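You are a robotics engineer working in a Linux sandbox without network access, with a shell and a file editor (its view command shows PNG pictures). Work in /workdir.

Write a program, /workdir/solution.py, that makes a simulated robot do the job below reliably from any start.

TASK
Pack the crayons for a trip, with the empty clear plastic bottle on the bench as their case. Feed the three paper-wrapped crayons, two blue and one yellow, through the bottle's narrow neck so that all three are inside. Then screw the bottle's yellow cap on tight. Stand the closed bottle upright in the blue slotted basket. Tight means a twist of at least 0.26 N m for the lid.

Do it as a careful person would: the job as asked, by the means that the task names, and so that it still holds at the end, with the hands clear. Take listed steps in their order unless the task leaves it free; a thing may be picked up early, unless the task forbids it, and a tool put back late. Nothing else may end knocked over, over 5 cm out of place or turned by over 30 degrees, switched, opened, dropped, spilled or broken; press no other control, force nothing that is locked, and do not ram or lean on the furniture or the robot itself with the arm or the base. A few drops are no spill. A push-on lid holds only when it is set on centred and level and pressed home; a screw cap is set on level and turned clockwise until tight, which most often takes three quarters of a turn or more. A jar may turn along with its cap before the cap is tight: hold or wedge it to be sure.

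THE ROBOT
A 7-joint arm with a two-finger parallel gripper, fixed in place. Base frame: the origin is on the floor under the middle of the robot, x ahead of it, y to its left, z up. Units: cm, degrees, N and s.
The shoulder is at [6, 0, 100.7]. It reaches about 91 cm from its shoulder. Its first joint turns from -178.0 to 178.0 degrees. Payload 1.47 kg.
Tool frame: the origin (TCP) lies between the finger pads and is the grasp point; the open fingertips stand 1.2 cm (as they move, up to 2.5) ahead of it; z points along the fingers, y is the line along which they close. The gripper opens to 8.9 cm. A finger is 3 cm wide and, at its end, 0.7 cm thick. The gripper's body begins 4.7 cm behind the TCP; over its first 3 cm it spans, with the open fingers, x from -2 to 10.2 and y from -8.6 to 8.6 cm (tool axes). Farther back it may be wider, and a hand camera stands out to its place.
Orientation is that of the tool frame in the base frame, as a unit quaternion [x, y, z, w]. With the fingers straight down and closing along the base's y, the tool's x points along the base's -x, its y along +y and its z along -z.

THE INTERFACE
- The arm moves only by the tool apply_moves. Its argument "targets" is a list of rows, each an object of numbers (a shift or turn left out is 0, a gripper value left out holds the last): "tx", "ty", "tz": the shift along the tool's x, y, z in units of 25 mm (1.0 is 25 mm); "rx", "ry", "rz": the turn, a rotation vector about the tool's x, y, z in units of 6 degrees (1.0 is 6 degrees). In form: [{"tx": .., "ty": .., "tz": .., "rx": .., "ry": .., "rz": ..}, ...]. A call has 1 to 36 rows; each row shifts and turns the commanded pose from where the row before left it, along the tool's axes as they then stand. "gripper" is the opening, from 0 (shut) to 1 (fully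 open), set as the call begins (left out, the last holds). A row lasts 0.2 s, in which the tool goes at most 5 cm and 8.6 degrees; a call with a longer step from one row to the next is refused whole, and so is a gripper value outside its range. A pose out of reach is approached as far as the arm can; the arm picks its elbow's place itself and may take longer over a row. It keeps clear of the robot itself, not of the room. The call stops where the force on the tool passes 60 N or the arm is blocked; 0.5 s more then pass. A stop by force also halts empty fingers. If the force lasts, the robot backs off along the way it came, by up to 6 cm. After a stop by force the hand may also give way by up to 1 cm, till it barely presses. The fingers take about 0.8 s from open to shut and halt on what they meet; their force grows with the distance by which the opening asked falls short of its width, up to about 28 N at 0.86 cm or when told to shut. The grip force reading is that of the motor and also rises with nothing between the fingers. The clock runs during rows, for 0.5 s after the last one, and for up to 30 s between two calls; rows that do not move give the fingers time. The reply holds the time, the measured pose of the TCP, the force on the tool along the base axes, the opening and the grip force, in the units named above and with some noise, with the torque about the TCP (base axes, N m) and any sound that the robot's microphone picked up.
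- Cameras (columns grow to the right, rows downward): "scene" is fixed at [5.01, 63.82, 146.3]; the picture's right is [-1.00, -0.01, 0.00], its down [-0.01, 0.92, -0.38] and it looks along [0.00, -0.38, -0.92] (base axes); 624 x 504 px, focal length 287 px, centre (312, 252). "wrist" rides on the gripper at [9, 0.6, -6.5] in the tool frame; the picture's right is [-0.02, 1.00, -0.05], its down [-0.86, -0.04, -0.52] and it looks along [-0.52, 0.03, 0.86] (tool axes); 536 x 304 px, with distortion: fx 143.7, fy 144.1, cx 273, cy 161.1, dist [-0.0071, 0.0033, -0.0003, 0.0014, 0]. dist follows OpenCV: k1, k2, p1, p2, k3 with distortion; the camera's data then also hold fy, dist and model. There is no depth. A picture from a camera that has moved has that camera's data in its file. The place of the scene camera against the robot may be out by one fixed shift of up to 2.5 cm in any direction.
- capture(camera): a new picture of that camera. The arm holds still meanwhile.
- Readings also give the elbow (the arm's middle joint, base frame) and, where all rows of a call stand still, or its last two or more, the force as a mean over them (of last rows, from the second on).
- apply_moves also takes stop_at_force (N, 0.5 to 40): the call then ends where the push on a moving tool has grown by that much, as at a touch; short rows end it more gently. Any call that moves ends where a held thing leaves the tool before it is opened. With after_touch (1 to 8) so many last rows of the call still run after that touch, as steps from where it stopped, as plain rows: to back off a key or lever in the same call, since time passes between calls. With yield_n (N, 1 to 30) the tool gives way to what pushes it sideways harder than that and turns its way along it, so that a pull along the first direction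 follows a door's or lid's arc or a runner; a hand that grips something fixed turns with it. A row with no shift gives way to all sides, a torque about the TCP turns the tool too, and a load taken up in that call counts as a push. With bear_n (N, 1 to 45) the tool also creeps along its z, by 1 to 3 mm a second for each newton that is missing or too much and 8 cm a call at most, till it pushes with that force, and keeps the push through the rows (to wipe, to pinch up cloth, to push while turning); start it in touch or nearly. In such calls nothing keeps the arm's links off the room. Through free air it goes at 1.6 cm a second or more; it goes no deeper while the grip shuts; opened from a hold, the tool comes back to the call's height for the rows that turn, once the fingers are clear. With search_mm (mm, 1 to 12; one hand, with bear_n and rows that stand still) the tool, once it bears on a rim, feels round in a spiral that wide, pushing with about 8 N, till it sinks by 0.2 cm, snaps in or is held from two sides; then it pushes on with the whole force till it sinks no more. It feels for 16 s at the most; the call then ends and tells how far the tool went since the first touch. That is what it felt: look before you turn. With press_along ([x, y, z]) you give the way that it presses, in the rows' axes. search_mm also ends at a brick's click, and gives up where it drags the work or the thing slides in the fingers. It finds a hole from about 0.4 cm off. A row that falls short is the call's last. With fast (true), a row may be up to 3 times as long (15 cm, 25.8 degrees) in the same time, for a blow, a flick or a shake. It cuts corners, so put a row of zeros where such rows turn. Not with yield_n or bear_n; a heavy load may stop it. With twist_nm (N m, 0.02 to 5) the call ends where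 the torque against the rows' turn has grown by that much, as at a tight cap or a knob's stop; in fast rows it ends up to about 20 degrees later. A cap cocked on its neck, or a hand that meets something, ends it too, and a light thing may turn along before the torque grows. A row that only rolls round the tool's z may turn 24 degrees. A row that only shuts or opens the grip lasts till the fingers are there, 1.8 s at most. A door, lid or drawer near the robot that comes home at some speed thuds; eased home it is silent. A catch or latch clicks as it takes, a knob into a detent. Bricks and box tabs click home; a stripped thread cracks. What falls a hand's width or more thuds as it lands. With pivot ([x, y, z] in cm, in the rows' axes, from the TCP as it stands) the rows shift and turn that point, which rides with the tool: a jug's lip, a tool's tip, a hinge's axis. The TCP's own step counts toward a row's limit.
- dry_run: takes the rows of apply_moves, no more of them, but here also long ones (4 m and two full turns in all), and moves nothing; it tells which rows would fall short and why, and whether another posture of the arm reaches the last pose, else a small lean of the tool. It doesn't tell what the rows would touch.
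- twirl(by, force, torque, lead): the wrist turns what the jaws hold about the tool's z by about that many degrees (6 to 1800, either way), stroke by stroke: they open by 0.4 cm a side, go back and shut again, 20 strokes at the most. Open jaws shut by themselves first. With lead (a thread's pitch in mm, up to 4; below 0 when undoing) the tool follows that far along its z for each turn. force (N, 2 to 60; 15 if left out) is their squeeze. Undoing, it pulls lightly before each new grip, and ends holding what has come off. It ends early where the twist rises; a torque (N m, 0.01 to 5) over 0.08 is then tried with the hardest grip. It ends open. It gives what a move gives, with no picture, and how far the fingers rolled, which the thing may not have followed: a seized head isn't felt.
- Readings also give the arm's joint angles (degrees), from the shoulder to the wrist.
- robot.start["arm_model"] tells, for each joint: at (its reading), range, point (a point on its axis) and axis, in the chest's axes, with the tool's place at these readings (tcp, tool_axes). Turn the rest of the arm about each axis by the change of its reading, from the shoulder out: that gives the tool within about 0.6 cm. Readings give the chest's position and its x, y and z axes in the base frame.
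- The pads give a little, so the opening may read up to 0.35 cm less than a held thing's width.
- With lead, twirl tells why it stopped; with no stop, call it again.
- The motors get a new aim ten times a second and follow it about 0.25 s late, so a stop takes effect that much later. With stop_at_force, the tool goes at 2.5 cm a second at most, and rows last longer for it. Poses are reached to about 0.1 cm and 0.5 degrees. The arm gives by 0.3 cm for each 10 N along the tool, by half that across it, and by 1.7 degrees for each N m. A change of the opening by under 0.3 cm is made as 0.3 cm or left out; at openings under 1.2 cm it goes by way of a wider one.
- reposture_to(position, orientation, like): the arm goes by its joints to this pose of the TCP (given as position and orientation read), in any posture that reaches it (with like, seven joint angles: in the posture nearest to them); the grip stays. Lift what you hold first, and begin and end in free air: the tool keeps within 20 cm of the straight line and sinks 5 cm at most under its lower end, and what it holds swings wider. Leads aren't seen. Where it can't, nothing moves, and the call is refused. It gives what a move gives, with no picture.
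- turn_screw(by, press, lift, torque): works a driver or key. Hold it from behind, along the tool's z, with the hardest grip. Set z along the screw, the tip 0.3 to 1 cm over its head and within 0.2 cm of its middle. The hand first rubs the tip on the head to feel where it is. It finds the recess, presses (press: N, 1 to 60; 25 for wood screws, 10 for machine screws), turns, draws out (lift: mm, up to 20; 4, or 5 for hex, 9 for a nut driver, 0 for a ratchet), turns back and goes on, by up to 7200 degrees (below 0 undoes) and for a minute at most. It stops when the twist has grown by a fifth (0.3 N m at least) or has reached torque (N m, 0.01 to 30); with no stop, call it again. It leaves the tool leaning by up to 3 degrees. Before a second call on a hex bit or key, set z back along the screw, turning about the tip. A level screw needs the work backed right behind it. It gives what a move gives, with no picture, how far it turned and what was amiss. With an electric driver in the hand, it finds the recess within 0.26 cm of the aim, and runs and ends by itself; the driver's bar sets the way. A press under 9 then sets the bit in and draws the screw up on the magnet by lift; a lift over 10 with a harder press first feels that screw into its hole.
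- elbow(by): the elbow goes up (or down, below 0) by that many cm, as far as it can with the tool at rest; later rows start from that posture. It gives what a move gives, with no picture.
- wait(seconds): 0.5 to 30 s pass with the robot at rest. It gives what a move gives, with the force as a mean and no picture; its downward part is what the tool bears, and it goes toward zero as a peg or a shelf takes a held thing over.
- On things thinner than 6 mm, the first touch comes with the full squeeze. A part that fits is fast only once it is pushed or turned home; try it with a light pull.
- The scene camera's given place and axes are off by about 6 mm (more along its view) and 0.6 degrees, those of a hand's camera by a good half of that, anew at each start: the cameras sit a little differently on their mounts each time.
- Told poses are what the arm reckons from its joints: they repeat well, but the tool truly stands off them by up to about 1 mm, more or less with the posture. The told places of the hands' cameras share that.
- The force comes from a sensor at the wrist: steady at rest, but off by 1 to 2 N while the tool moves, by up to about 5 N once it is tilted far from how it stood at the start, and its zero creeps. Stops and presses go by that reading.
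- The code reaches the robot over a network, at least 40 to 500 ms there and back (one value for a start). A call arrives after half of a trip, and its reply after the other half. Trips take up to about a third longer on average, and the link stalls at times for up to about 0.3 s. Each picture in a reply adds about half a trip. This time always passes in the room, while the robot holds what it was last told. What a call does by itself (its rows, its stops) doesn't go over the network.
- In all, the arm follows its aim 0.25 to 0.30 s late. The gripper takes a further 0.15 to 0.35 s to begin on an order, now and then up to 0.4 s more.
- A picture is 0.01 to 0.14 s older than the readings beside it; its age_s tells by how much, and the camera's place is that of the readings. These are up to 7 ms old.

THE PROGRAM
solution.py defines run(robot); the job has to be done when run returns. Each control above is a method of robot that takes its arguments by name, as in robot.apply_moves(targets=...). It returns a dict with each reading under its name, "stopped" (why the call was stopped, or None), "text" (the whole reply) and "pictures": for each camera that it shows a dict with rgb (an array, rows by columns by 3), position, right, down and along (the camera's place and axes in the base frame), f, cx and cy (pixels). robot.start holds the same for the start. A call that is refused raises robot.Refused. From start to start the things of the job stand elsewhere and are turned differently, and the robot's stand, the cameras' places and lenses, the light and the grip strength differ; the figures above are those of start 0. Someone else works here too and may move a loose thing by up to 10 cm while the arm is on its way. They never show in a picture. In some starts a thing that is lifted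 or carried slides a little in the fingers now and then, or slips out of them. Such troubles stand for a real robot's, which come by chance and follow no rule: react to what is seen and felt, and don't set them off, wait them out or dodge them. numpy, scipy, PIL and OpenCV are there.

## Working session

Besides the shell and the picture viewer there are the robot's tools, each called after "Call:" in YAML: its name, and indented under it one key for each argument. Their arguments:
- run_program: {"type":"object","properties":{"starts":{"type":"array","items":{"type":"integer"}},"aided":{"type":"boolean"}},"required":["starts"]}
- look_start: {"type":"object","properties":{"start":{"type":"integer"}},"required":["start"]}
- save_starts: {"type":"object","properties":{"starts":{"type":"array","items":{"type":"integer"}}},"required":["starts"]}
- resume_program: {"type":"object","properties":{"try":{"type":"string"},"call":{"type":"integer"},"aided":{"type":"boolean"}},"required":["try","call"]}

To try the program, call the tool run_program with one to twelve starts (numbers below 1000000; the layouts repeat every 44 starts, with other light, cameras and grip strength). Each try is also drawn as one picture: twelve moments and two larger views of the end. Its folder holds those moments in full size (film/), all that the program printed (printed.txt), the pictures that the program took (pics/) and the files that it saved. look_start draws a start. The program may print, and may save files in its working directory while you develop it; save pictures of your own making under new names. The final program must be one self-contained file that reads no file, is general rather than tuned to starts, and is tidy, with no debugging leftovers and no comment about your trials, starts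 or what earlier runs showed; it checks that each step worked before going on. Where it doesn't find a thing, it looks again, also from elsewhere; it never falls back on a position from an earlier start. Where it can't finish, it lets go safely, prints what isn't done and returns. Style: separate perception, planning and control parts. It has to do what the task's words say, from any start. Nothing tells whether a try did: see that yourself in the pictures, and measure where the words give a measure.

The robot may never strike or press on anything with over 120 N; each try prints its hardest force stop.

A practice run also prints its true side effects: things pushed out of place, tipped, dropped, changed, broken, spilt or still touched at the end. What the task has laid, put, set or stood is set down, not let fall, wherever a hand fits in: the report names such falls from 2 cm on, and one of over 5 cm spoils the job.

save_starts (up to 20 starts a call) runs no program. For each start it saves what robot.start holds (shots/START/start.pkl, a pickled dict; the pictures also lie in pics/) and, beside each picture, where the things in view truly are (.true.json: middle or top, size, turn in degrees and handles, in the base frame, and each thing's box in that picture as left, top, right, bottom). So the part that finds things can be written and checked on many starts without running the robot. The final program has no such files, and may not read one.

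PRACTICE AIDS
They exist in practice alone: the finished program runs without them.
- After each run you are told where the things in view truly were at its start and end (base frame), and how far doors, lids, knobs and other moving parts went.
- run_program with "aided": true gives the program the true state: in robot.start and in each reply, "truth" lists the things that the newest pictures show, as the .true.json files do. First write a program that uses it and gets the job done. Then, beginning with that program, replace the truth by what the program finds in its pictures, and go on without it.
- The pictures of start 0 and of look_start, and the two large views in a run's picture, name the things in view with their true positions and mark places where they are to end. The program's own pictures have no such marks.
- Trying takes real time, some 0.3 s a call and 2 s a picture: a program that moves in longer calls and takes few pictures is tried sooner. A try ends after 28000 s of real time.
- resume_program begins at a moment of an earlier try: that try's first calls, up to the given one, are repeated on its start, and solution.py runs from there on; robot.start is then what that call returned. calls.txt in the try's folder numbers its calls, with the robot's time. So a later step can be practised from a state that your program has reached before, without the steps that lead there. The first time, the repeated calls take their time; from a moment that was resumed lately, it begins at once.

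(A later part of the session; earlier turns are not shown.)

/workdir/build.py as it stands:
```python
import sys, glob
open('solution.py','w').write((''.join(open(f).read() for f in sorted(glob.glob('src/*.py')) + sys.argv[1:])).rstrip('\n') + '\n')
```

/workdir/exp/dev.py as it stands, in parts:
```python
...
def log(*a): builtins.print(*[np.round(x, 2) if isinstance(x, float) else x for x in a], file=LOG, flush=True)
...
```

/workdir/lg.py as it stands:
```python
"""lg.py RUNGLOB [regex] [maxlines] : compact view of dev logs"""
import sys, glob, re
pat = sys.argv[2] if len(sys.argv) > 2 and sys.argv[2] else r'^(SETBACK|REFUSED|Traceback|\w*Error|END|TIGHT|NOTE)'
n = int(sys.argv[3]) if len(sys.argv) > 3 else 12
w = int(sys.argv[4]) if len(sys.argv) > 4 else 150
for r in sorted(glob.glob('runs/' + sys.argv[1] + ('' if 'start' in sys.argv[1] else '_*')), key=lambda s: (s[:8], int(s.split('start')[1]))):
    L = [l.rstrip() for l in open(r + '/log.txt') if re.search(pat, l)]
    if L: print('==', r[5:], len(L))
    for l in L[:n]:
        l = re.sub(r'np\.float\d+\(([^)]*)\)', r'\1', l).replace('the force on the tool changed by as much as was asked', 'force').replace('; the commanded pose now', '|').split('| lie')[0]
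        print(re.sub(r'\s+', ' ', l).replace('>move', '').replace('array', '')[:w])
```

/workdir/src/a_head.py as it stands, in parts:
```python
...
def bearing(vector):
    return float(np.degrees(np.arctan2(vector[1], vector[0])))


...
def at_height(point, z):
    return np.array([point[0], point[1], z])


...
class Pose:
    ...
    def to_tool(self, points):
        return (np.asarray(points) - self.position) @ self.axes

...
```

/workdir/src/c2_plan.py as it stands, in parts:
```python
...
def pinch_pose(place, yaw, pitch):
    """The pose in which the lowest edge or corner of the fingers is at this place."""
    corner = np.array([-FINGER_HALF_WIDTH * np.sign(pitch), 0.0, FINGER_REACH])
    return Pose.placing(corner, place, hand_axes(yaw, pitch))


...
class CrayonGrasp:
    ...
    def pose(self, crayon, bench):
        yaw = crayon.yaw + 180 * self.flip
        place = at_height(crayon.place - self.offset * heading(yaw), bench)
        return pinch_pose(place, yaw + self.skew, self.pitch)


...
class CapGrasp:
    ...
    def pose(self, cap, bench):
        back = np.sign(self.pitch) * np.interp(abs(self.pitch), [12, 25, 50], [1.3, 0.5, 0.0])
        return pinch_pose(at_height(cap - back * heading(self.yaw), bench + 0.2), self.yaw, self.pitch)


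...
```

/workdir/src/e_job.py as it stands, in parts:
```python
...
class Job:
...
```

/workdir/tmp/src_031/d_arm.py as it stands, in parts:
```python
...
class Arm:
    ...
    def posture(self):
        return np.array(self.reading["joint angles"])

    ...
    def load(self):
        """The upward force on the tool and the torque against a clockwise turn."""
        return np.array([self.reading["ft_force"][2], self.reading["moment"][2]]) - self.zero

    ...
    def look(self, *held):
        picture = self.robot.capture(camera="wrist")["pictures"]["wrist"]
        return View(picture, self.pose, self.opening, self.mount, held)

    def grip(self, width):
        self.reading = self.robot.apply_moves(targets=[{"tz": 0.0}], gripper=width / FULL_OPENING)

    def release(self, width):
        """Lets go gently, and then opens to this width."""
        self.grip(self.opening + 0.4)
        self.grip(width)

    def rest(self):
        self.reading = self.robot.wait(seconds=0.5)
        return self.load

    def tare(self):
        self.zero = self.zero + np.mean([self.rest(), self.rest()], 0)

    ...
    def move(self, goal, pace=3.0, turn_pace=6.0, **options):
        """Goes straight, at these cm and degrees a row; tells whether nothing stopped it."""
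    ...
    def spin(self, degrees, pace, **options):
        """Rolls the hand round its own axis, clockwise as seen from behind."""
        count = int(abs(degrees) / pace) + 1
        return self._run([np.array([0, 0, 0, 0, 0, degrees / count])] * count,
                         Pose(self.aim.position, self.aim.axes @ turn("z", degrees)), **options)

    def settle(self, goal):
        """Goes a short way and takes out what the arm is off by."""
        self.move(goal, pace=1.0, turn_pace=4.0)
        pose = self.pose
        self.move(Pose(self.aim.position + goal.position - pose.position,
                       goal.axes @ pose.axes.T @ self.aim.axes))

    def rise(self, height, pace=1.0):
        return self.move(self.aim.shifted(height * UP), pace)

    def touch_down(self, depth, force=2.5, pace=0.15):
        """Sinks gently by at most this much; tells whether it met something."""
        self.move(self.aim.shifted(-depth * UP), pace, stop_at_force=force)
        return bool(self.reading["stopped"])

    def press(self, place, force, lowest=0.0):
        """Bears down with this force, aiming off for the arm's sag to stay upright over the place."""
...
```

```bash
cd /workdir; python3 lg.py 046 "^(NOTE|SETB|\w*Error)" 60 220
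```

```text
== 046_start4 4
NOTE (([ 0.04, -0.08, 1.57]), 1, ([12.6, 53.3, 79.3]))
NOTE (([-0.04, -0.02, 1.55]), 1, ([12.7, 53.3, 77.2]))
NOTE 0 28.3 [-0.09 -0.07 1.85] 3.12:-0.1 3.17:-0.0 3.12:-0.0 3.12:-0.0 3.12:-0.1 3.17:-0.1 3.12:-0.1 3.12:-0.1
NOTE 0 27.9 [-0.1 -0.05 1.86] 3.17:-0.1 3.17:-0.1 3.12:-0.1 3.12:-0.1 3.17:-0.1 3.12:-0.1 3.17:-0.1 3.12:-0.1
```

```bash
cd /workdir && cat > exp/stick.py <<'EOF'

def _run(robot):
    job = Job(robot); arm = job.arm; c = arm.pose.position
    def lid():
        arm.look(); t = [t for t in SPY.truth if t['name'] == 'lid'][0]; b = [t for t in SPY.truth if t['name'] == 'water bottle'][0]
        return arm.pose.to_tool(t['centre']), t['tilt'], t['centre'][2], t['yaw']
    for P in (7, 7, 9): arm.press(c, P); arm.spin(90, 12.0)
    arm.press(c, 30); arm.spin(35, 3.0); arm.press(c, 2)
    yaw = bearing(arm.pose.axes[:, 0]); n = 0
    for k in range(24):
        arm.grip(0); o = arm.opening; arm.grip(3.55); o2 = arm.opening; arm.grip(4.6); l = lid()
        if abs(l[0][1]) > 0.45 or o2 < 3.42:
            log('NOTE stuck', k, o, o2, *l); arm.grip(4.0); z = arm.pose.position[2]; arm.tare(); out = []
            for _ in range(6):
                arm.rise(-0.3, 0.1); out.append('%.1fN %.2f' % (arm.load[0], arm.pose.position[2] - z))
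                if arm.load[0] > 22: break
            log('NOTE  down', *out, *lid()); arm.move(arm.pose); arm.grip(4.8); log('NOTE  open', *lid()); n += 1
            if n > 5: break
            arm.grip(4.0)
        arm.move(pinch_pose(at_height(c, 97.95 - 1.6), yaw + 7 * (k + 1), 0), 0.4)
    log('NOTE', k)
EOF
python3 build.py exp/dev.py exp/stick.py
```

```text
(no output)
```

Call:
resume_program:
  try: "035_start4"
  call: 240
  aided: true

```text
start 4: the program ran to its end; ended at 456 s after 132 calls; force stops 0; side effects: bottle/cap is still touched; picture: runs/047_start4/film.png
truly, at the start (base frame, cm): crayon middle [19.4, 36.9, 76.7], turned 147.0 degrees; bottle top [29.5, 52.4, 76.7], turned 93.0 degrees; crayon middle [17.0, 52.8, 76.7], turned 41.0 degrees; crayon middle [6.9, 66.6, 76.7], turned 31.0 degrees; water bottle middle [29.5, 52.4, 86.9], turned 93.0 degrees; blue waste basket top [54.7, 41.0, 76.7], turned 52.0 degrees
truly, at the end (base frame, cm): crayon middle [19.8, 44.8, 81.0], turned 0.0 degrees; crayon middle [19.5, 43.9, 80.6], turned 49.0 degrees; crayon middle [18.7, 44.2, 80.6], turned -132.0 degrees; water bottle middle [19.2, 44.2, 87.0], turned 46.0 degrees; blue waste basket top [54.7, 41.0, 76.7], turned 52.0 degrees; lid middle [19.4, 44.4, 97.4], turned 156.0 degrees; paper ball middle [44.5, 58.1, 78.4], turned 7.0 degrees; waste basket middle [54.7, 41.0, 86.8], turned 52.0 degrees; outer folded bag strip middle [37.1, 69.3, 77.5], its own corners [[25.6, 65.2, 76.3], [34.8, 57.4, 76.3], [41.7, 65.5, 76.3], [32.6, 73.3, 76.3]], 37% lying open; bin bag roll middle [38.4, 70.8, 78.2], turned -41.0 degrees; inner folded bag strip middle [38.4, 70.8, 77.9], its own corners [[32.7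, 73.4, 76.3], [41.8, 65.6, 76.3], [43.2, 67.2, 76.4], [34.1, 75.0, 76.4]], 15% lying open; green basket's bag middle [20.2, 83.6, 90.1]; waste basket middle [20.3, 83.6, 86.8], turned 49.0 degrees; green basket's bag drawstring middle [20.3, 84.5, 90.4]; orange peel middle [20.3, 83.5, 84.3], turned 120.0 degrees; wad of stained kitchen paper middle [20.4, 83.7, 80.2], turned 135.0 degrees
```

```bash
cd /workdir; python3 lg.py 047 "^(NOTE|SETB|\w*Error)" 60 220
```

```text
== 047_start4 19
NOTE stuck 1 3.12 3.52 [-0.19 0.86 1.58] 0 97.3 155.0
NOTE down 0.2N -0.35 0.0N -0.58 -0.1N -0.90 -0.1N -1.19 0.1N -1.53 -0.1N -1.79 [-0.14 0.55 -0.21] 1 97.3 155.0
NOTE open [-0.12 0.77 -0.21] 0 97.3 155.0
NOTE stuck 2 3.17 3.55 [-0.23 0.69 1.5 ] 3 97.4 155.0
NOTE down 0.5N -0.34 0.3N -0.70 0.1N -0.94 0.3N -1.27 0.5N -1.54 0.3N -1.86 [-0.32 0.48 -0.35] 4 97.4 155.0
NOTE open [-0.37 0.89 -0.35] 3 97.4 155.0
NOTE stuck 3 3.24 3.6 [-0.47 0.8 1.43] 3 97.4 155.0
NOTE down 0.1N -0.27 0.2N -0.62 0.2N -0.82 0.4N -1.15 0.2N -1.49 0.1N -1.80 [-0.52 0.49 -0.37] 4 97.4 156.0
NOTE open [-0.51 0.85 -0.36] 3 97.4 156.0
NOTE stuck 4 3.19 3.55 [-0.58 0.74 1.45] 3 97.4 156.0
NOTE down -0.1N -0.31 0.1N -0.59 -0.2N -0.92 -0.2N -1.15 0.2N -1.53 0.2N -1.87 [-0.68 0.48 -0.42] 3 97.4 155.0
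NOTE open [-0.6 0.9 -0.41] 2 97.4 155.0
NOTE stuck 5 3.19 3.55 [-0.68 0.82 1.47] 2 97.4 155.0
NOTE down 0.2N -0.33 0.2N -0.67 -0.0N -0.99 -0.0N -1.21 -0.1N -1.53 -0.0N -1.81 [-0.71 0.43 -0.34] 3 97.4 155.0
NOTE open [-0.8 0.89 -0.34] 2 97.4 155.0
NOTE stuck 6 3.19 3.55 [-0.88 0.78 1.43] 2 97.4 156.0
NOTE down 0.2N -0.31 0.2N -0.65 0.2N -0.88 -0.1N -1.20 0.1N -1.54 0.2N -1.74 [-1.06 0.46 -0.31] 3 97.4 156.0
NOTE open [-1.08 0.89 -0.29] 2 97.4 156.0
NOTE 6
```

```bash
cd /workdir && cat > exp/stick.py <<'EOF'

def _run(robot):
    job = Job(robot); arm = job.arm; c = arm.pose.position
    def see():
        arm.look(); t = np.array([t for t in SPY.truth if t['name'] == 'lid'][0]['centre']); b = np.array([t for t in SPY.truth if t['name'] == 'water bottle'][0]['centre'])
        return t, 2 * b - t
    def S():
        t, f = see(); t, f = arm.pose.to_tool(t), arm.pose.to_tool(f); return '%.2f(%.1f|%.1f,%.1f)' % (arm.opening, t[1], f[0], f[1])
    for P in (7, 7, 9): arm.press(c, P); arm.spin(90, 12.0)
    arm.press(c, 30); arm.spin(35, 3.0); arm.press(c, 2); arm.release(6); arm.spin(-200, 20)
    yaw = bearing(arm.pose.axes[:, 0])
    for k in range(12):
        t, f = see(); arm.settle(pinch_pose(at_height(t, 97.95 - 1.6), yaw - 7 * k, 0)); arm.grip(4.6)
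        out = [S()]; arm.grip(0); out += [S()]; arm.rest(); out += [S(), np.array(arm.reading['ft_force'])]
        if k >= 6: arm.grip(2.6); arm.grip(2.9); arm.grip(3.2); out += [S()]
        arm.grip(3.55); out += [S()]; arm.grip(7); arm.rest(); out += [S()]
        log('NOTE', *out)
EOF
python3 build.py exp/dev.py exp/stick.py
```

```text
(no output)
```

Call:
resume_program:
  try: "035_start4"
  call: 240
  aided: true

```text
start 4: the program ran to its end; ended at 497 s after 208 calls; force stops 0; side effects: bottle tipped; picture: runs/048_start4/film.png
truly, at the start (base frame, cm): crayon middle [19.4, 36.9, 76.7], turned 147.0 degrees; bottle top [29.5, 52.4, 76.7], turned 93.0 degrees; crayon middle [17.0, 52.8, 76.7], turned 41.0 degrees; crayon middle [6.9, 66.6, 76.7], turned 31.0 degrees; water bottle middle [29.5, 52.4, 86.9], turned 93.0 degrees; blue waste basket top [54.7, 41.0, 76.7], turned 52.0 degrees
truly, at the end (base frame, cm): crayon middle [25.3, 48.2, 77.0], turned 39.0 degrees; bottle top [18.4, 42.7, 79.4], turned 129.0 degrees; crayon middle [26.4, 48.1, 77.2], turned -140.0 degrees; crayon middle [26.3, 49.8, 77.4], turned -145.0 degrees; water bottle middle [26.4, 49.0, 79.4], turned 129.0 degrees; blue waste basket top [54.7, 41.0, 76.7], turned 52.0 degrees; lid middle [34.6, 55.4, 79.3], turned 128.0 degrees; paper ball middle [44.5, 58.1, 78.4], turned 7.0 degrees; outer folded bag strip middle [37.1, 69.3, 77.5], its own corners [[25.6, 65.2, 76.3], [34.8, 57.4, 76.3], [41.7, 65.5, 76.3], [32.6, 73.3, 76.3]], 37% lying open; bin bag roll middle [38.4, 70.8, 78.2], turned -41.0 degrees; inner folded bag strip middle [38.4, 70.8, 77.9], its own corners [[32.7, 73.4, 76.3], [41.8, 65.6, 76.3], [43.2, 67.2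, 76.4], [34.1, 75.0, 76.4]], 15% lying open; waste basket middle [54.7, 41.0, 86.8], turned 52.0 degrees; orange peel middle [53.1, 69.3, 76.9], turned 59.0 degrees; green basket's bag middle [20.2, 83.6, 90.1]; green basket's bag drawstring middle [20.3, 84.5, 90.4]; waste basket middle [20.3, 83.6, 86.8], turned 49.0 degrees
```

```bash
cd /workdir; python3 lg.py 048 "^(NOTE|SETB|\w*Error)" 60 220
```

```text
== 048_start4 12
NOTE 4.63(-0.1|-0.0,-0.2) 3.17(-0.1|-0.0,-0.2) 3.17(-0.1|-0.0,-0.2) [-0.4 -0.1 -0.2] 3.55(-0.3|0.0,-1.0) 6.96(17.2|-0.5,-3.0)
NOTE 4.56(0.0|-6.4,-19.8) 0.00(0.0|-6.4,-19.8) 0.00(0.0|-6.4,-19.8) [-0.4 0. -0.5] 3.60(0.0|-6.4,-19.8) 7.00(0.0|-6.4,-19.8)
NOTE 4.60(0.0|-8.6,-18.9) 0.00(0.1|-8.6,-18.9) 0.00(0.0|-8.6,-18.9) [-0.3 0. -0.4] 3.60(0.0|-8.6,-18.9) 7.00(0.0|-8.6,-18.9)
NOTE 4.60(0.1|-10.8,-17.7) 0.00(0.1|-10.8,-17.7) 0.00(0.1|-10.8,-17.7) [-0.2 -0.1 -0.3] 3.60(0.1|-10.8,-17.7) 7.00(0.1|-10.8,-17.7)
NOTE 4.60(-0.0|-13.0,-16.3) 0.00(-0.0|-13.0,-16.3) 0.00(-0.0|-13.0,-16.3) [-0.6 0.1 -0.3] 3.60(-0.0|-13.0,-16.3) 7.00(-0.0|-13.0,-16.3)
NOTE 4.60(0.1|-14.7,-14.5) 0.00(0.1|-14.7,-14.5) 0.00(0.1|-14.7,-14.5) [-0.3 0. -0.4] 3.60(0.1|-14.7,-14.5) 7.00(0.1|-14.7,-14.5)
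NOTE 4.60(0.0|-16.4,-12.7) 0.00(0.0|-16.4,-12.7) 0.00(0.0|-16.4,-12.7) [-0.4 -0.1 -0.4] 3.19(0.0|-16.4,-12.7) 3.60(0.0|-16.4,-12.7) 7.00(0.0|-16.4,-12.7)
NOTE 4.60(0.1|-17.9,-10.5) 0.00(0.1|-17.9,-10.5) 0.00(0.1|-17.9,-10.5) [-0.5 -0.2 0. ] 3.19(0.1|-17.9,-10.5) 3.60(0.1|-17.9,-10.5) 7.00(0.1|-17.9,-10.5)
NOTE 4.60(0.1|-19.1,-8.2) 0.00(0.1|-19.1,-8.2) 0.00(0.1|-19.1,-8.2) [-0.5 -0.2 -0.2] 3.19(0.1|-19.1,-8.2) 3.60(0.1|-19.1,-8.2) 7.00(0.1|-19.1,-8.2)
NOTE 4.60(0.0|-20.0,-6.0) 0.00(0.0|-20.0,-6.0) 0.00(0.0|-20.0,-6.0) [-0.5 0.2 -0.2] 3.19(0.0|-20.0,-6.0) 3.60(0.0|-20.0,-6.0) 7.00(0.0|-20.0,-6.0)
NOTE 4.60(-0.0|-20.5,-3.6) 0.00(0.0|-20.5,-3.5) 0.00(0.0|-20.5,-3.5) [-0.4 0.4 -0.2] 3.19(0.0|-20.5,-3.5) 3.60(0.0|-20.5,-3.5) 7.00(0.0|-20.5,-3.5)
NOTE 4.60(-0.1|-20.7,-1.1) 0.00(-0.1|-20.7,-1.1) 0.00(-0.1|-20.7,-1.1) [-0.6 0. -0.3] 3.19(-0.1|-20.7,-1.1) 3.60(-0.1|-20.7,-1.1) 7.00(-0.1|-20.7,-1.1)
```

```bash
cd /workdir && cat > exp/stick.py <<'EOF'

def _run(robot):
    job = Job(robot); arm = job.arm; c = arm.pose.position
    def see():
        arm.look(); L = [t for t in SPY.truth if t['name'] == 'lid'][0]; B = [t for t in SPY.truth if t['name'] == 'water bottle'][0]
        t, b = np.array(L['centre']), np.array(B['centre']); return t, 2 * b - t, (L['yaw'] - B['yaw']) % 360
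    def S():
        t, f, _ = see(); t, f = arm.pose.to_tool(t), arm.pose.to_tool(f); return '(%.1f|%.1f)' % (t[1], f[1])
    arm.grip(2.95)
    for P in (7, 7, 9): arm.press(c, P); arm.spin(100, 12.0)
    arm.press(c, 2); arm.grip(3.5); arm.grip(3.9); arm.grip(4.3); log('NOTE', S()); arm.rise(3)
    t = see()[0]; arm.grip(0)
    for Ps in ((12, 20, 30, 40, 50, 57), (57, 57), (57, 57)):
        arm.spin(-(arm.posture[6] + 140), 22.0); yaw = bearing(arm.pose.axes[:, 0])
        arm.settle(pinch_pose(at_height(t, 98.7), yaw, 0)); arm.tare(); arm.touch_down(1.4); z = arm.pose.position[2]; out = []
        for P in Ps:
            ok = arm.press(t, P, z - 0.5)
            if ok: arm.spin(30, 3.0, twist_nm=0.38)
            out += [P, '!' if arm.twisted else '%.2f' % arm.load[1], see()[2]]
        arm.press(t, 2); arm.rise(1.0, 0.3); log('NOTE top', *out, S(), see()[0][2])
    arm.grip(4.6); arm.spin(-(arm.posture[6] + 140), 22.0)
    for width in (3.0, 2.85):
        out = []
        for k in range(14):
            t, f, _ = see()
            if t[2] < 95: log('NOTE', *out); return
            arm.settle(pinch_pose(at_height(t, 97.95 - 1.6), yaw - 7 * k, 0))
            arm.grip(width); F = arm.reading['gripper_force']; o = arm.opening; arm.grip(3.5); arm.grip(3.9); arm.grip(4.3); out += ['%.0f' % F + S()]
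        log('NOTE', width, *out)
EOF
python3 build.py exp/dev.py exp/stick.py
```

```text
(no output)
```

Call:
resume_program:
  try: "035_start4"
  call: 240
  aided: true

```text
start 4: the program ran to its end; ended at 652 s after 337 calls; force stops 0; side effects: bottle/cap is still touched; picture: runs/049_start4/film.png
truly, at the start (base frame, cm): crayon middle [19.4, 36.9, 76.7], turned 147.0 degrees; bottle top [29.5, 52.4, 76.7], turned 93.0 degrees; crayon middle [17.0, 52.8, 76.7], turned 41.0 degrees; crayon middle [6.9, 66.6, 76.7], turned 31.0 degrees; water bottle middle [29.5, 52.4, 86.9], turned 93.0 degrees; blue waste basket top [54.7, 41.0, 76.7], turned 52.0 degrees
truly, at the end (base frame, cm): crayon middle [17.8, 40.3, 80.8], turned 178.0 degrees; crayon middle [17.4, 41.0, 80.6], turned -102.0 degrees; crayon middle [18.6, 40.9, 80.7], turned 74.0 degrees; water bottle middle [17.7, 40.8, 87.0], turned -117.0 degrees; blue waste basket top [54.7, 41.0, 76.7], turned 52.0 degrees; lid middle [17.3, 40.6, 97.4], turned -21.0 degrees; paper ball middle [44.5, 58.1, 78.4], turned 7.0 degrees; waste basket middle [54.7, 41.0, 86.8], turned 52.0 degrees; outer folded bag strip middle [37.1, 69.3, 77.5], its own corners [[25.6, 65.2, 76.3], [34.8, 57.4, 76.3], [41.7, 65.5, 76.3], [32.6, 73.3, 76.3]], 37% lying open; bin bag roll middle [38.4, 70.8, 78.2], turned -41.0 degrees; inner folded bag strip middle [38.4, 70.8, 77.9], its own corners [[32.7, 73.4, 76.3], [41.8, 65.6, 76.3], [43.2, 67.2, 76.4], [34.1, 75.0, 76.4]], 15% lying open; green basket's bag middle [20.2, 83.6, 90.1]; waste basket middle [20.3, 83.6, 86.8], turned 49.0 degrees
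```

```bash
cd /workdir; python3 lg.py 049 "^(NOTE|SETB|\w*Error)" 60 260
```

```text
== 049_start4 6
NOTE (-0.1|-0.0)
NOTE top 12 0.04 120.0 20 0.04 116.0 30 0.12 110.0 40 0.17 104.0 50 0.23 96.0 57 ! 97.0 (-0.2|-0.2) 97.3
NOTE top 57 ! 97.0 57 ! 96.0 (0.0|0.1) 97.3
NOTE top 57 ! 97.0 57 ! 96.0 (0.0|0.0) 97.3
NOTE 3.0 18(0.6|1.3) 4(0.6|1.1) 18(0.6|0.9) 18(0.6|0.7) 18(-0.6|-1.1) 18(-0.6|-0.6) 18(-0.6|-1.1) 18(-0.6|-1.2) 18(-0.6|-1.9) 17(-0.6|-1.2) 18(-0.6|-0.9) 18(-0.6|-1.4) 18(-0.6|-1.2) 18(-0.7|-1.4)
NOTE 2.85 18(-0.5|-0.9) 18(-0.5|-0.9) 18(-0.5|-0.6) 18(0.6|1.2) 18(0.6|1.2) 18(0.6|1.2) 18(0.6|0.9) 18(0.6|1.0) 18(-0.7|-0.8) 18(-0.6|-0.8) 18(-0.7|-1.1) 18(-0.6|-1.3) 18(0.5|0.8) 18(0.5|1.3)
```

```bash
cd /workdir && wc -l src/*.py && cat src/e_job.py
```

```text
  119 src/a_head.py
  112 src/b1_view.py
  311 src/b2_find.py
  103 src/b3_map.py
   64 src/c1_kin.py
  253 src/c2_plan.py
  137 src/d_arm.py
  529 src/e_job.py
 1628 total
# ======================================================================================
# The job
# ======================================================================================

CRAYON_OPENING, CAP_OPENING = 3.0, 4.6
CRAYON_COLOURS = ["blue", "blue", "yellow"]
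TIGHT = 0.26
TWIST_GOALS = (0.38, 0.32, 0.28)
MOST_STEPS, MOST_SETBACKS = 100, 14


@dataclass
class Hold:
    """A thing in the fingers. Its points, and the one that it rests on, are in the tool frame."""
    thing: str
    final: bool
    width: float
    axes: np.ndarray
    foot: np.ndarray
    body: np.ndarray
    colour: str = "yellow"
    failures: int = 0

    @property
    def points(self):
        return np.vstack([hand_points(self.width + 1.0), self.body])


class Job:
    def __init__(self, robot):
        self.arm = Arm(robot)
        self.kinematics = Kinematics(robot.start)
        self.shoulder = self.kinematics.shoulder
        self.planner = Planner(self.kinematics)
        self.scene = self.site = self.hold = None
        self.unpacked = list(CRAYON_COLOURS)
        self.false_crayons = []
        self.bottle_moves = self.setbacks = 0
        self.must_look = True
        self.cap_top = self.twist = None

    @property
    def capped(self):
        return self.cap_top is not None

    @property
    def stowed(self):
        """Only a bottle that stands free of the basket's wall has its cap this near the middle."""
        scene = self.scene
        return bool(self.capped and not self.hold and scene.bottle and scene.basket
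                    and flat_distance(scene.ring, scene.basket.foot) < 4.2)

    # ---- Getting about and looking ----

    def plan(self, scene, options, points, what):
        option = self.planner.choose(scene, options, self.arm.posture, points)
        if option is None:
            raise Setback(f"the hand has no clear way to {what}")
        log('PLAN', what, option.cost)
        return option

    def follow(self, *poses, pace=3.0, turn_pace=6.0):
        if not all(self.arm.move(pose, pace, turn_pace) for pose in poses):
            raise Setback("the arm was stopped on its way")

    def go_to(self, option, points):
        """Swings through free air to the option's entry and goes in to its first pose."""
        self.withdraw()
        self.check_hold()
        for pose, posture in self.planner.waypoints(self.scene, self.arm.posture, option, points, bool(self.hold)):
            if not self.arm.swing(pose, posture):
                raise Setback("the arm was stopped on its way")
        self.site = option
        self.follow(option.way_in[1])
        self.follow(option.poses[0], pace=1.5)

    def withdraw(self):
        """Goes up and back out to free air the way the hand came in."""
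        arm, site, self.site = self.arm, self.site, None
        if site is None:
            return
        above = at_height(arm.aim.position, site.poses[0].position[2])
        for place, pace in ((above, 1.0), (site.way_in[1].position, 1.5), (site.way_in[0].position, 3.0)):
            if place[2] > arm.aim.position[2] - 0.5 and np.linalg.norm(place - arm.aim.position) > 0.5:
                goal = Pose(place, arm.aim.axes)
                if not arm.move(goal, pace) and arm.dropped:
                    arm.move(goal, pace)

    def survey(self):
        """Looks the whole bench over, from other places after each setback."""
        self.withdraw()
        self.arm.grip(FULL_OPENING)
        shift = (0.0, 6.0, -6.0)[self.setbacks % 3]
        poses, views = survey_poses(self.shoulder, shift), []
        for pose, posture, reached in zip(poses, *self.kinematics.solve(poses)):
            if reached and self.arm.swing(pose, posture):
                views.append(self.arm.look())
        if self.scene is None:
            self.arm.mount[:] = calibrate_mount(views)
        self.scene = read_scene(views, self.shoulder, self.capped, self.scene and self.scene.bench)
        self.must_look = False
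        if self.capped and self.scene.bottle:
            self.scene.ring[2] = self.cap_top - CAP_CROWN - RING_DEPTH
        log('SCENE', self.scene.bench, self.scene.basket and self.scene.basket.foot[:2], 'ring', self.scene.ring, 'cap', self.scene.cap, [(*c.place[:2].round(1).tolist(), round(c.yaw), c.colour[0], round(float(c.score), 2)) for c in self.scene.crayons[:4]])

    def sight_bottle(self):
        """Measures the neck anew; tells whether it is about where it was thought to be."""
        scene = self.scene
        found = find_necks(self.arm.look(), scene.ring[2], self.capped, scene.ring)
        if not found:
            raise Setback("the bottle isn't where it was")
        shift, scene.ring = flat_distance(found[0].place, scene.ring), found[0].place
        log('RING' if shift < 1.5 else 'NOTE bottle moved', found[0].place, found[0].score, shift)
        return shift < 1.5

    # ---- Taking things up and laying them down ----

    def approach(self, scene, grasps, place_of, opening, what):
        """Brings the hand over a thing for the best grasp, or takes up the bottle if in the way."""
        options = [Option([pose.shifted(HOVER * UP), pose], grasp.cost, grasp)
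                   for grasp in grasps for pose in [place_of(grasp)]]
        points = hand_points(opening)
        option = self.planner.choose(scene, options, self.arm.posture, points)
        cost = option.cost if option else 100
        if cost > 14 and scene.bottle and self.bottle_moves < 3:
            freed = self.planner.choose(replace(scene, ring=None), options, self.arm.posture, points)
            log('NOTE cramped', what, cost, freed and freed.cost)
            if freed and freed.cost < cost - 7:
                return self.pick_bottle()
        if option is None:
            raise Setback(f"the hand has no clear way to {what}")
        log('PLAN', what, option.label, option.cost)
        self.withdraw()
        self.arm.grip(opening)
        self.go_to(option, points)
        return option.label

    def take(self, thing, final, widths, foot, body, colour="yellow"):
        """Shuts the fingers on a thing whose points are given in the base frame."""
        arm, opening = self.arm, self.arm.opening
        arm.grip(0.0)
        if not widths[0] < arm.opening < widths[1]:
            arm.grip(opening)
            raise Setback(f"the fingers missed the {thing}")
        pose = arm.pose
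        self.hold = Hold(thing, final, arm.opening, pose.axes, pose.to_tool(foot) * [1, 0, 1],
                         pose.to_tool(body), colour)
        arm.look()  # debug

    def check_hold(self):
        if self.hold and abs(self.arm.opening - self.hold.width) > 0.3:
            raise Setback(f"the {self.hold.thing} slipped")

    def lay_down(self):
        """Sets what is held on a free spot; it stays low on the way if the way is clear."""
        arm, hold = self.arm, self.hold
        scene = replace(self.scene, ring=None) if hold.thing == "bottle" else self.scene
        spots = free_spots(scene, self.shoulder, arm.pose.position)
        rests = [(Pose.placing(hold.foot, spot + 0.1 * UP, turn("z", yaw) @ hold.axes), cost)
                 for (spot, cost), yaw in product(spots, YAWS[::2])]
        options = [Option([*poses_between(rest.shifted(lift * UP), start, 8), rest], cost + lift / 4)
                   for (rest, cost), lift in product(rests, (0.8, 3.0, 8.0))
                   for start in [Pose(at_height(arm.aim.position, rest.position[2] + lift), arm.aim.axes)]
                   if rest.axes[:, 1] @ arm.aim.axes[:, 1] > -0.1 and arm.aim.to_base(hold.foot)[2] < scene.bench + 9]
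        option = self.planner.choose(scene, options, arm.posture, hold.points)
        log('LOW', option and (option.cost, option.poses[0].position))
        if option and (option.cost < 20 or hold.thing == "bottle"):
            self.follow(option.poses[-2], pace=0.6)
            self.site = option
            self.follow(option.poses[0], pace=1.0, turn_pace=5.0)
        else:
            options = [Option([rest.shifted(HOVER * UP), rest], cost) for rest, cost in rests]
            option = self.plan(scene, options, hold.points, "a free spot")
            self.go_to(option, hold.points)
        arm.touch_down(arm.pose.position[2] - option.poses[-1].position[2] + 0.4, pace=0.25)
        place = arm.pose.to_base(hold.foot)
        if hold.thing == "bottle":
            arm.rise(-0.06)
            self.scene.ring = at_height(place, self.scene.ring[2])
        arm.release(CAP_OPENING)
        self.hold = None
        arm.rise(HOVER)
        if hold.thing == "bottle":
            self.sight_bottle()
        elif hold.thing == "cap":
            scene.cap = best_place(find_caps(arm.look(), scene.bench, place))
        else:
            scene.crayons[:0] = [replace(seen, score=1.0) for seen in find_crayons(arm.look(), scene.bench, place)
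                                 if flat_distance(seen.place, place) < 7 and seen.colour == hold.colour][:1]

    def reach_neck(self, level):
        """Lowers the open fingers round the bottle's neck; tells whether the bottle was there."""
        scene, arm = self.scene, self.arm
        outward = bearing(scene.ring - self.shoulder)
        grasps = [CapGrasp(outward, 0.0)]
        if not self.capped:
            grasps += [CapGrasp(outward + yaw, pitch) for yaw, pitch in product((-30, 0, 30), (12.0, 25.0))]
        grasp = self.approach(replace(scene, ring=None), grasps, lambda grasp: grasp.pose(scene.ring, scene.mouth[2]),
                              CAP_OPENING + 1.0, "the bottle")
        if not self.sight_bottle():
            return False
        arm.settle(grasp.pose(scene.ring, level + 2.4))
        if arm.touch_down(2.4, pace=0.3):
            raise Setback("the fingers caught on the bottle")
        return True

    def pick_bottle(self):
        """Takes the bottle from above: by its neck to move it aside, or by its cap to stow it."""
        scene = self.scene
        if self.reach_neck(self.cap_top - 2.0 if self.capped else scene.ring[2] + 0.1):
            foot = at_height(scene.ring, scene.bench)
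            body = np.vstack([foot + circle(BOTTLE_RADIUS, 10) + z * UP for z in (0, 4, 8, 12, 16)])
            self.take("bottle", self.capped, (2.2, 3.6), foot, body)
            self.bottle_moves += 1

    # ---- The crayons ----

    def next_crayon(self):
        """The likeliest crayon on the bench that is still missed or else is plain to see."""
        def credit(seen):
            return seen.score - 0.15 * sum(agree(seen, other) for other in self.false_crayons)

        return max((seen for seen in self.scene.crayons
                    if seen.colour in self.unpacked or credit(seen) > SURE), key=credit, default=None)

    def pick_crayon(self):
        scene, arm, crayon = self.scene, self.arm, self.next_crayon()
        if crayon is None:
            raise Setback("a crayon isn't to be seen")
        others = [seen for seen in scene.crayons if seen is not crayon]
        grasp = self.approach(replace(scene, crayons=others), CRAYON_GRASPS,
                              lambda grasp: grasp.pose(crayon, scene.bench), CRAYON_OPENING + 0.6, "a crayon")
        if grasp is None:
            return
        scene.crayons = others
        found = [seen for seen in find_crayons(arm.look(), scene.bench, crayon.place) if agree(seen, crayon)]
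        if not found:
            self.false_crayons.append(crayon)
            raise Setback("a crayon isn't where it was")
        if crayon.colour not in self.unpacked:
            self.unpacked.append(crayon.colour)
        crayon = replace(found[0], yaw=crayon.yaw + (found[0].yaw - crayon.yaw + 90) % 180 - 90)
        log('CRAYON', crayon.place, crayon.yaw, crayon.score)
        arm.move(grasp.pose(crayon, scene.bench + 0.9), 1.0, gripper=CRAYON_OPENING / FULL_OPENING)
        touched = arm.touch_down(2.0)
        level = arm.pose.to_base(hand_points(CRAYON_OPENING))[:, 2].min()
        log('BENCH', level, level - scene.bench)
        if not touched or abs(level - scene.bench) > 0.6:
            raise Setback("the fingers didn't get down to the bench")
        scene.bench = level
        way = heading(bearing(arm.pose.axes[:, 0]))
        middle = crayon.place + grasp.offset * (way - heading(crayon.yaw + 180 * grasp.flip))
        ends = at_height(middle, level + CRAYON_RADIUS) + np.outer([-0.5, 0.5], CRAYON_LENGTH * way)
        self.take("crayon", grasp.final, (0.5, 1.2), at_height(middle, level), ends, crayon.colour)

    def feed_crayon(self):
        scene, arm, hold = self.scene, self.arm, self.hold
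        # After a miss, the crayon is taken to have slid toward the palm.
        tail, lead = hold.body * [1, 0, 1] - [0, 0, 0.6 * hold.failures]
        way = (lead - tail) / np.linalg.norm(lead - tail)
        pitch = np.degrees(np.arcsin(way[2]))
        depth = (lead - [FINGER_HALF_WIDTH, 0, FINGER_REACH]) @ way - 0.8

        def poses(yaw):
            return [Pose.placing(lead, scene.mouth + height * UP, hand_axes(yaw, lean))
                    for height, lean in ((5.0, -30.0), (1.5, pitch - 90), (-depth, pitch - 90))]

        option = self.plan(replace(scene, ring=None), [Option(poses(yaw), 0.0, yaw) for yaw in YAWS],
                           hold.points, "the bottle")
        self.go_to(option, hold.points)
        if not self.sight_bottle():
            return
        above, aligned, _ = poses(option.label)
        self.follow(aligned, pace=1.0, turn_pace=5.0)
        self.check_hold()
        arm.look()  # debug
        if arm.touch_down(depth + 1.5, 2.5, 0.3):
            raise Setback("a crayon didn't go down the neck")
        if not ring_shows(arm.look(), scene.ring):
            raise Setback("the bottle isn't under the crayon")
        arm.grip(2.2)
        self.count_crayon_in()
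        self.follow(aligned, above, pace=1.0, turn_pace=5.0)

    def count_crayon_in(self):
        """Notes that a crayon has gone down the neck; after the last, the bench is searched."""
        self.unpacked.remove(self.hold.colour)
        self.hold = None
        self.must_look = not self.unpacked

    # ---- The cap ----

    def pick_cap(self):
        scene, arm = self.scene, self.arm
        if scene.cap is None:
            raise Setback("the cap isn't to be seen")
        grasp = self.approach(replace(scene, cap=None), CAP_GRASPS,
                              lambda grasp: grasp.pose(scene.cap, scene.bench), CAP_OPENING, "the cap")
        if grasp is None:
            return
        expected, cap = scene.cap, best_place(find_caps(arm.look(), scene.bench, scene.cap))
        scene.cap = cap
        log('CAP', cap)
        if cap is None or flat_distance(cap, expected) > 1.5:
            log('NOTE cap moved', expected, cap)
            return
        arm.settle(grasp.pose(cap, scene.bench + 1.6))
        arm.touch_down(1.6, pace=0.3)
        foot = at_height(cap, scene.bench)
        self.take("cap", grasp.final, (2.8, 3.6), foot, [foot])
        scene.cap = None

    def set_cap_on(self):
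        scene, arm, hold = self.scene, self.arm, self.hold
        yaw = bearing(scene.ring - self.shoulder) + 150
        mouth = scene.mouth

        def pose(ahead, height, lean=0.0):
            edge = mouth + (CAP_BORE + ahead) * heading(yaw) + height * UP
            return Pose.placing(hold.foot + [CAP_BORE, 0, 0], edge, hand_axes(yaw, -lean))

        option = self.plan(replace(scene, ring=None), [Option([pose(0, 5.5), pose(0, 0)])], hold.points, "the neck")
        self.go_to(option, hold.points)
        if not self.sight_bottle():
            return
        mouth = scene.mouth
        arm.settle(pose(0.6, 0.8))
        self.check_hold()
        arm.tare()
        met = arm.touch_down(2.0, 1.5, 0.12)
        self.check_hold()
        if not met:
            raise Setback("the cap didn't meet the neck")
        rim = mouth[2] = arm.pose.to_base(hold.foot)[2]
        log('RIM', mouth[2] - scene.mouth[2])
        # The fit is too close to aim for: the cap's lowered edge hooks the neck and centres it.
        self.follow(pose(0.6, 0.3), pose(0.7, 0.3, 18), pose(0.7, -0.3, 18), pose(-0.4, -0.3, 18),
                    pose(-0.4, -0.3), pose(0, -0.3), pace=0.15, turn_pace=2.0)
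        arm.touch_down(1.0, 2.5, 0.12)
        sunk = rim - arm.pose.to_base(hold.foot)[2]
        log('SUNK', sunk)
        if not 0.45 < sunk < 1.1:
            raise Setback("the cap didn't sink over the neck")
        self.hold, self.cap_top = None, scene.mouth[2] + CAP_CROWN
        self.run_cap_down((5.0, 7.0, 9.0), 100.0)
        log('DOWN', rim - arm.pose.to_base(hold.foot)[2])
        self.tighten()

    def run_cap_down(self, pushes, stroke):
        """Turns the cap under a light push; a hard one would bind the thread."""
        for push in pushes:
            self.arm.press(self.scene.ring, push)
            self.arm.spin(stroke, 12.0, twist_nm=TWIST_GOALS[0])
        self.arm.press(self.scene.ring, 2.0)
        self.arm.release(CAP_OPENING)

    def wind_back(self, height):
        """Readies the wrist for a long turn, with the fingertips this far above the cap's top."""
        arm, top = self.arm, at_height(self.scene.ring, self.cap_top)
        arm.spin(-(arm.posture[6] + 140), 22.0)
        arm.settle(pinch_pose(top + height * UP, bearing(top - self.shoulder) + 140, 0.0))
        arm.tare()

    def regrip_cap(self):
        self.wind_back(-CAP_HEIGHT / 2)
        self.arm.grip(0.0)
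        if abs(self.arm.opening - 2 * CAP_RADIUS) > 0.4:
            self.arm.grip(CAP_OPENING)
            raise Setback("the fingers missed the cap on the bottle")

    def return_to_cap(self):
        if self.reach_neck(self.cap_top - CAP_HEIGHT / 2):
            self.tighten()

    def tighten(self):
        """Turns the cap while bearing down on it, so that the bench holds the bottle back."""
        arm = self.arm
        self.regrip_cap()
        self.run_cap_down((6.0, 9.0, 12.0), 90.0)
        self.regrip_cap()
        twist = self.bear_and_turn(product((16.0, 24.0, 32.0, 40.0, 48.0, 56.0), TWIST_GOALS[:1]))
        arm.release(CAP_OPENING)
        arm.rise(2.0)
        if twist < TWIST_GOALS[0]:
            # The cap slides in the grip before the push is at its hardest; the fingertips go on.
            arm.grip(0.0)
            self.wind_back(0.8)
            if not arm.touch_down(1.4):
                raise Setback("the fingers didn't meet the cap")
            log('TOP', arm.pose.position[2] - FINGER_REACH - self.cap_top)
            twist = max(twist, self.bear_and_turn(product((57.0,), TWIST_GOALS)))
            arm.rise(1.0, 0.3)
        self.twist = twist
        log('TIGHT', self.twist)

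    def bear_and_turn(self, stages):
        """Tries pushes and twists in turn until a twist is met twice; tells the most it felt."""
        arm, ring, twist = self.arm, self.scene.ring, 0.0
        lowest, opening = arm.pose.position[2] - 0.45, arm.opening
        for push, goal in stages:
            met = 0
            for _ in range(2):
                holds = arm.press(ring, push, lowest) and abs(arm.opening - opening) < 0.3
                if holds:
                    arm.spin(20, 3.0, twist_nm=goal - np.clip(arm.load[1], -0.05, 0.1))
                    twist = max(twist, goal if arm.twisted else arm.load[1])
                    met += arm.twisted
                log('TWIST', push, goal, holds, arm.twisted, arm.load, arm.pose.position[2] - lowest - 0.45, arm.opening)
            if met == 2 or arm.pose.position[2] < lowest or abs(arm.opening - opening) > 0.3:
                break
        arm.press(ring, 2.0)
        return twist

    def stow(self):
        scene, arm, hold = self.scene, self.arm, self.hold
        if scene.basket is None:
            raise Setback("the basket isn't to be seen")
        around = replace(scene, ring=None, basket=None)
        option = self.planner.choose_path(around, stow_paths(scene, self.shoulder, arm.aim, hold.foot), arm.posture, hold.points)
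        if option is None:
            raise Setback("the bottle has no clear way to the basket")
        lifted, over, inside = option.label
        log('PLAN stow', option.cost, over.axes[2, 2])
        if self.site:
            self.follow(arm.aim.shifted(2.0 * UP), pace=0.6)
        self.follow(lifted, pace=2.0)
        self.site = None
        self.follow(over, pace=2.0)
        expected, scene.basket = scene.basket, find_basket([arm.look(hold.body)], scene.bench, scene.basket.foot)
        log('BASKET', scene.basket and (scene.basket.foot - expected.foot, scene.basket.heights))
        if scene.basket is None or flat_distance(scene.basket.foot, expected.foot) > 1.2:
            return
        self.site = Option([inside.shifted(1.5 * UP)], way_in=[over, inside.shifted(1.5 * UP)])
        self.follow(inside, pace=1.5)
        if not arm.touch_down(3.0):
            raise Setback("the bottle didn't meet the basket's floor")
        self.check_hold()
        arm.rise(-0.06)
        arm.look()  # debug
        scene.ring = arm.pose.to_base(hold.foot) + (scene.ring[2] - scene.bench) * UP
        log('FLOOR', arm.pose.to_base(hold.foot) - scene.basket.foot)
        arm.release(CAP_OPENING + 1.5)
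        self.hold = None
        arm.rise(3.2)
        self.withdraw()
        self.sight_bottle()
        scene.basket = find_basket([arm.look()], scene.bench, scene.basket.foot)
        if not self.stowed:
            raise Setback("the bottle isn't seen to stand in the basket")

    # ---- The whole ----

    def next_step(self):
        """The step that the state of the job calls for, or None when all is done."""
        hold = self.hold
        if hold and not hold.final:
            return self.lay_down
        if hold:
            return {"crayon": self.feed_crayon, "cap": self.set_cap_on, "bottle": self.stow}[hold.thing]
        if self.must_look:
            return self.survey
        if self.scene.ring is None:
            raise Setback("the bottle isn't to be seen")
        if self.capped and self.twist is None:
            return self.return_to_cap
        if self.capped and self.scene.basket is None:
            raise Setback("the basket isn't to be seen")
        if self.capped:
            return None if self.stowed else self.pick_bottle
        if self.unpacked or self.next_crayon():
            return self.pick_crayon
        well_placed = 34 < flat_distance(self.scene.ring, self.shoulder) < 53
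        return self.pick_cap if well_placed or self.bottle_moves > 3 else self.pick_bottle

    def recover(self):
        """After a setback: a hold gets a second try; else the thing is put down and sought anew."""
        arm, hold = self.arm, self.hold
        self.setbacks += 1
        if hold and arm.opening > 0.4:
            hold.failures += 1
            hold.final &= hold.failures < 2 and abs(arm.opening - hold.width) < 0.3
            hold.width = arm.opening
        elif hold and hold.thing == "crayon" and flat_distance(arm.pose.to_base(hold.body[1]), self.scene.ring) < 2:
            self.count_crayon_in()
        else:
            self.hold = None
        self.must_look = not (self.hold and hold.final)

    def let_go(self):
        """Sets down what is still held, on a free spot or else right below, and clears away."""
        if self.hold:
            with suppress(Setback):
                self.lay_down()
        if self.hold:
            self.arm.touch_down(self.arm.pose.to_base(self.hold.points)[:, 2].min() - self.scene.bench, pace=0.5)
            self.arm.release(CAP_OPENING)
            self.arm.rise(10.0)
        self.withdraw()

    def undone(self):
        """The parts of the job that aren't done."""
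        parts = {f"crayons not in the bottle: {', '.join(self.unpacked)}": not self.unpacked,
                 "the cap isn't on the bottle": self.capped,
                 f"the cap wasn't felt to take {TIGHT} N m": (self.twist or 0) >= TIGHT,
                 "the closed bottle isn't seen to stand in the basket": self.stowed}
        return [part for part, done in parts.items() if not done]

    def do(self):
        for _ in range(MOST_STEPS):
            try:
                step = self.next_step()
                if step is None:
                    break
                step()
            except Setback as setback:
                log('SETBACK', setback, '|', self.arm.reading['stopped'])
                self.arm.look()  # debug
                self.recover()
                if self.setbacks > MOST_SETBACKS:
                    print(f"Giving up: {setback}.")
                    break
        self.let_go()
        log('END', self.unpacked, self.capped, self.twist, self.stowed, self.setbacks)
        print(f"Not done: {'; '.join(self.undone())}." if self.undone() else
              f"Done; the cap took a twist of at least {self.twist:.2f} N m.")


def run(robot):
    Job(robot).do()
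```

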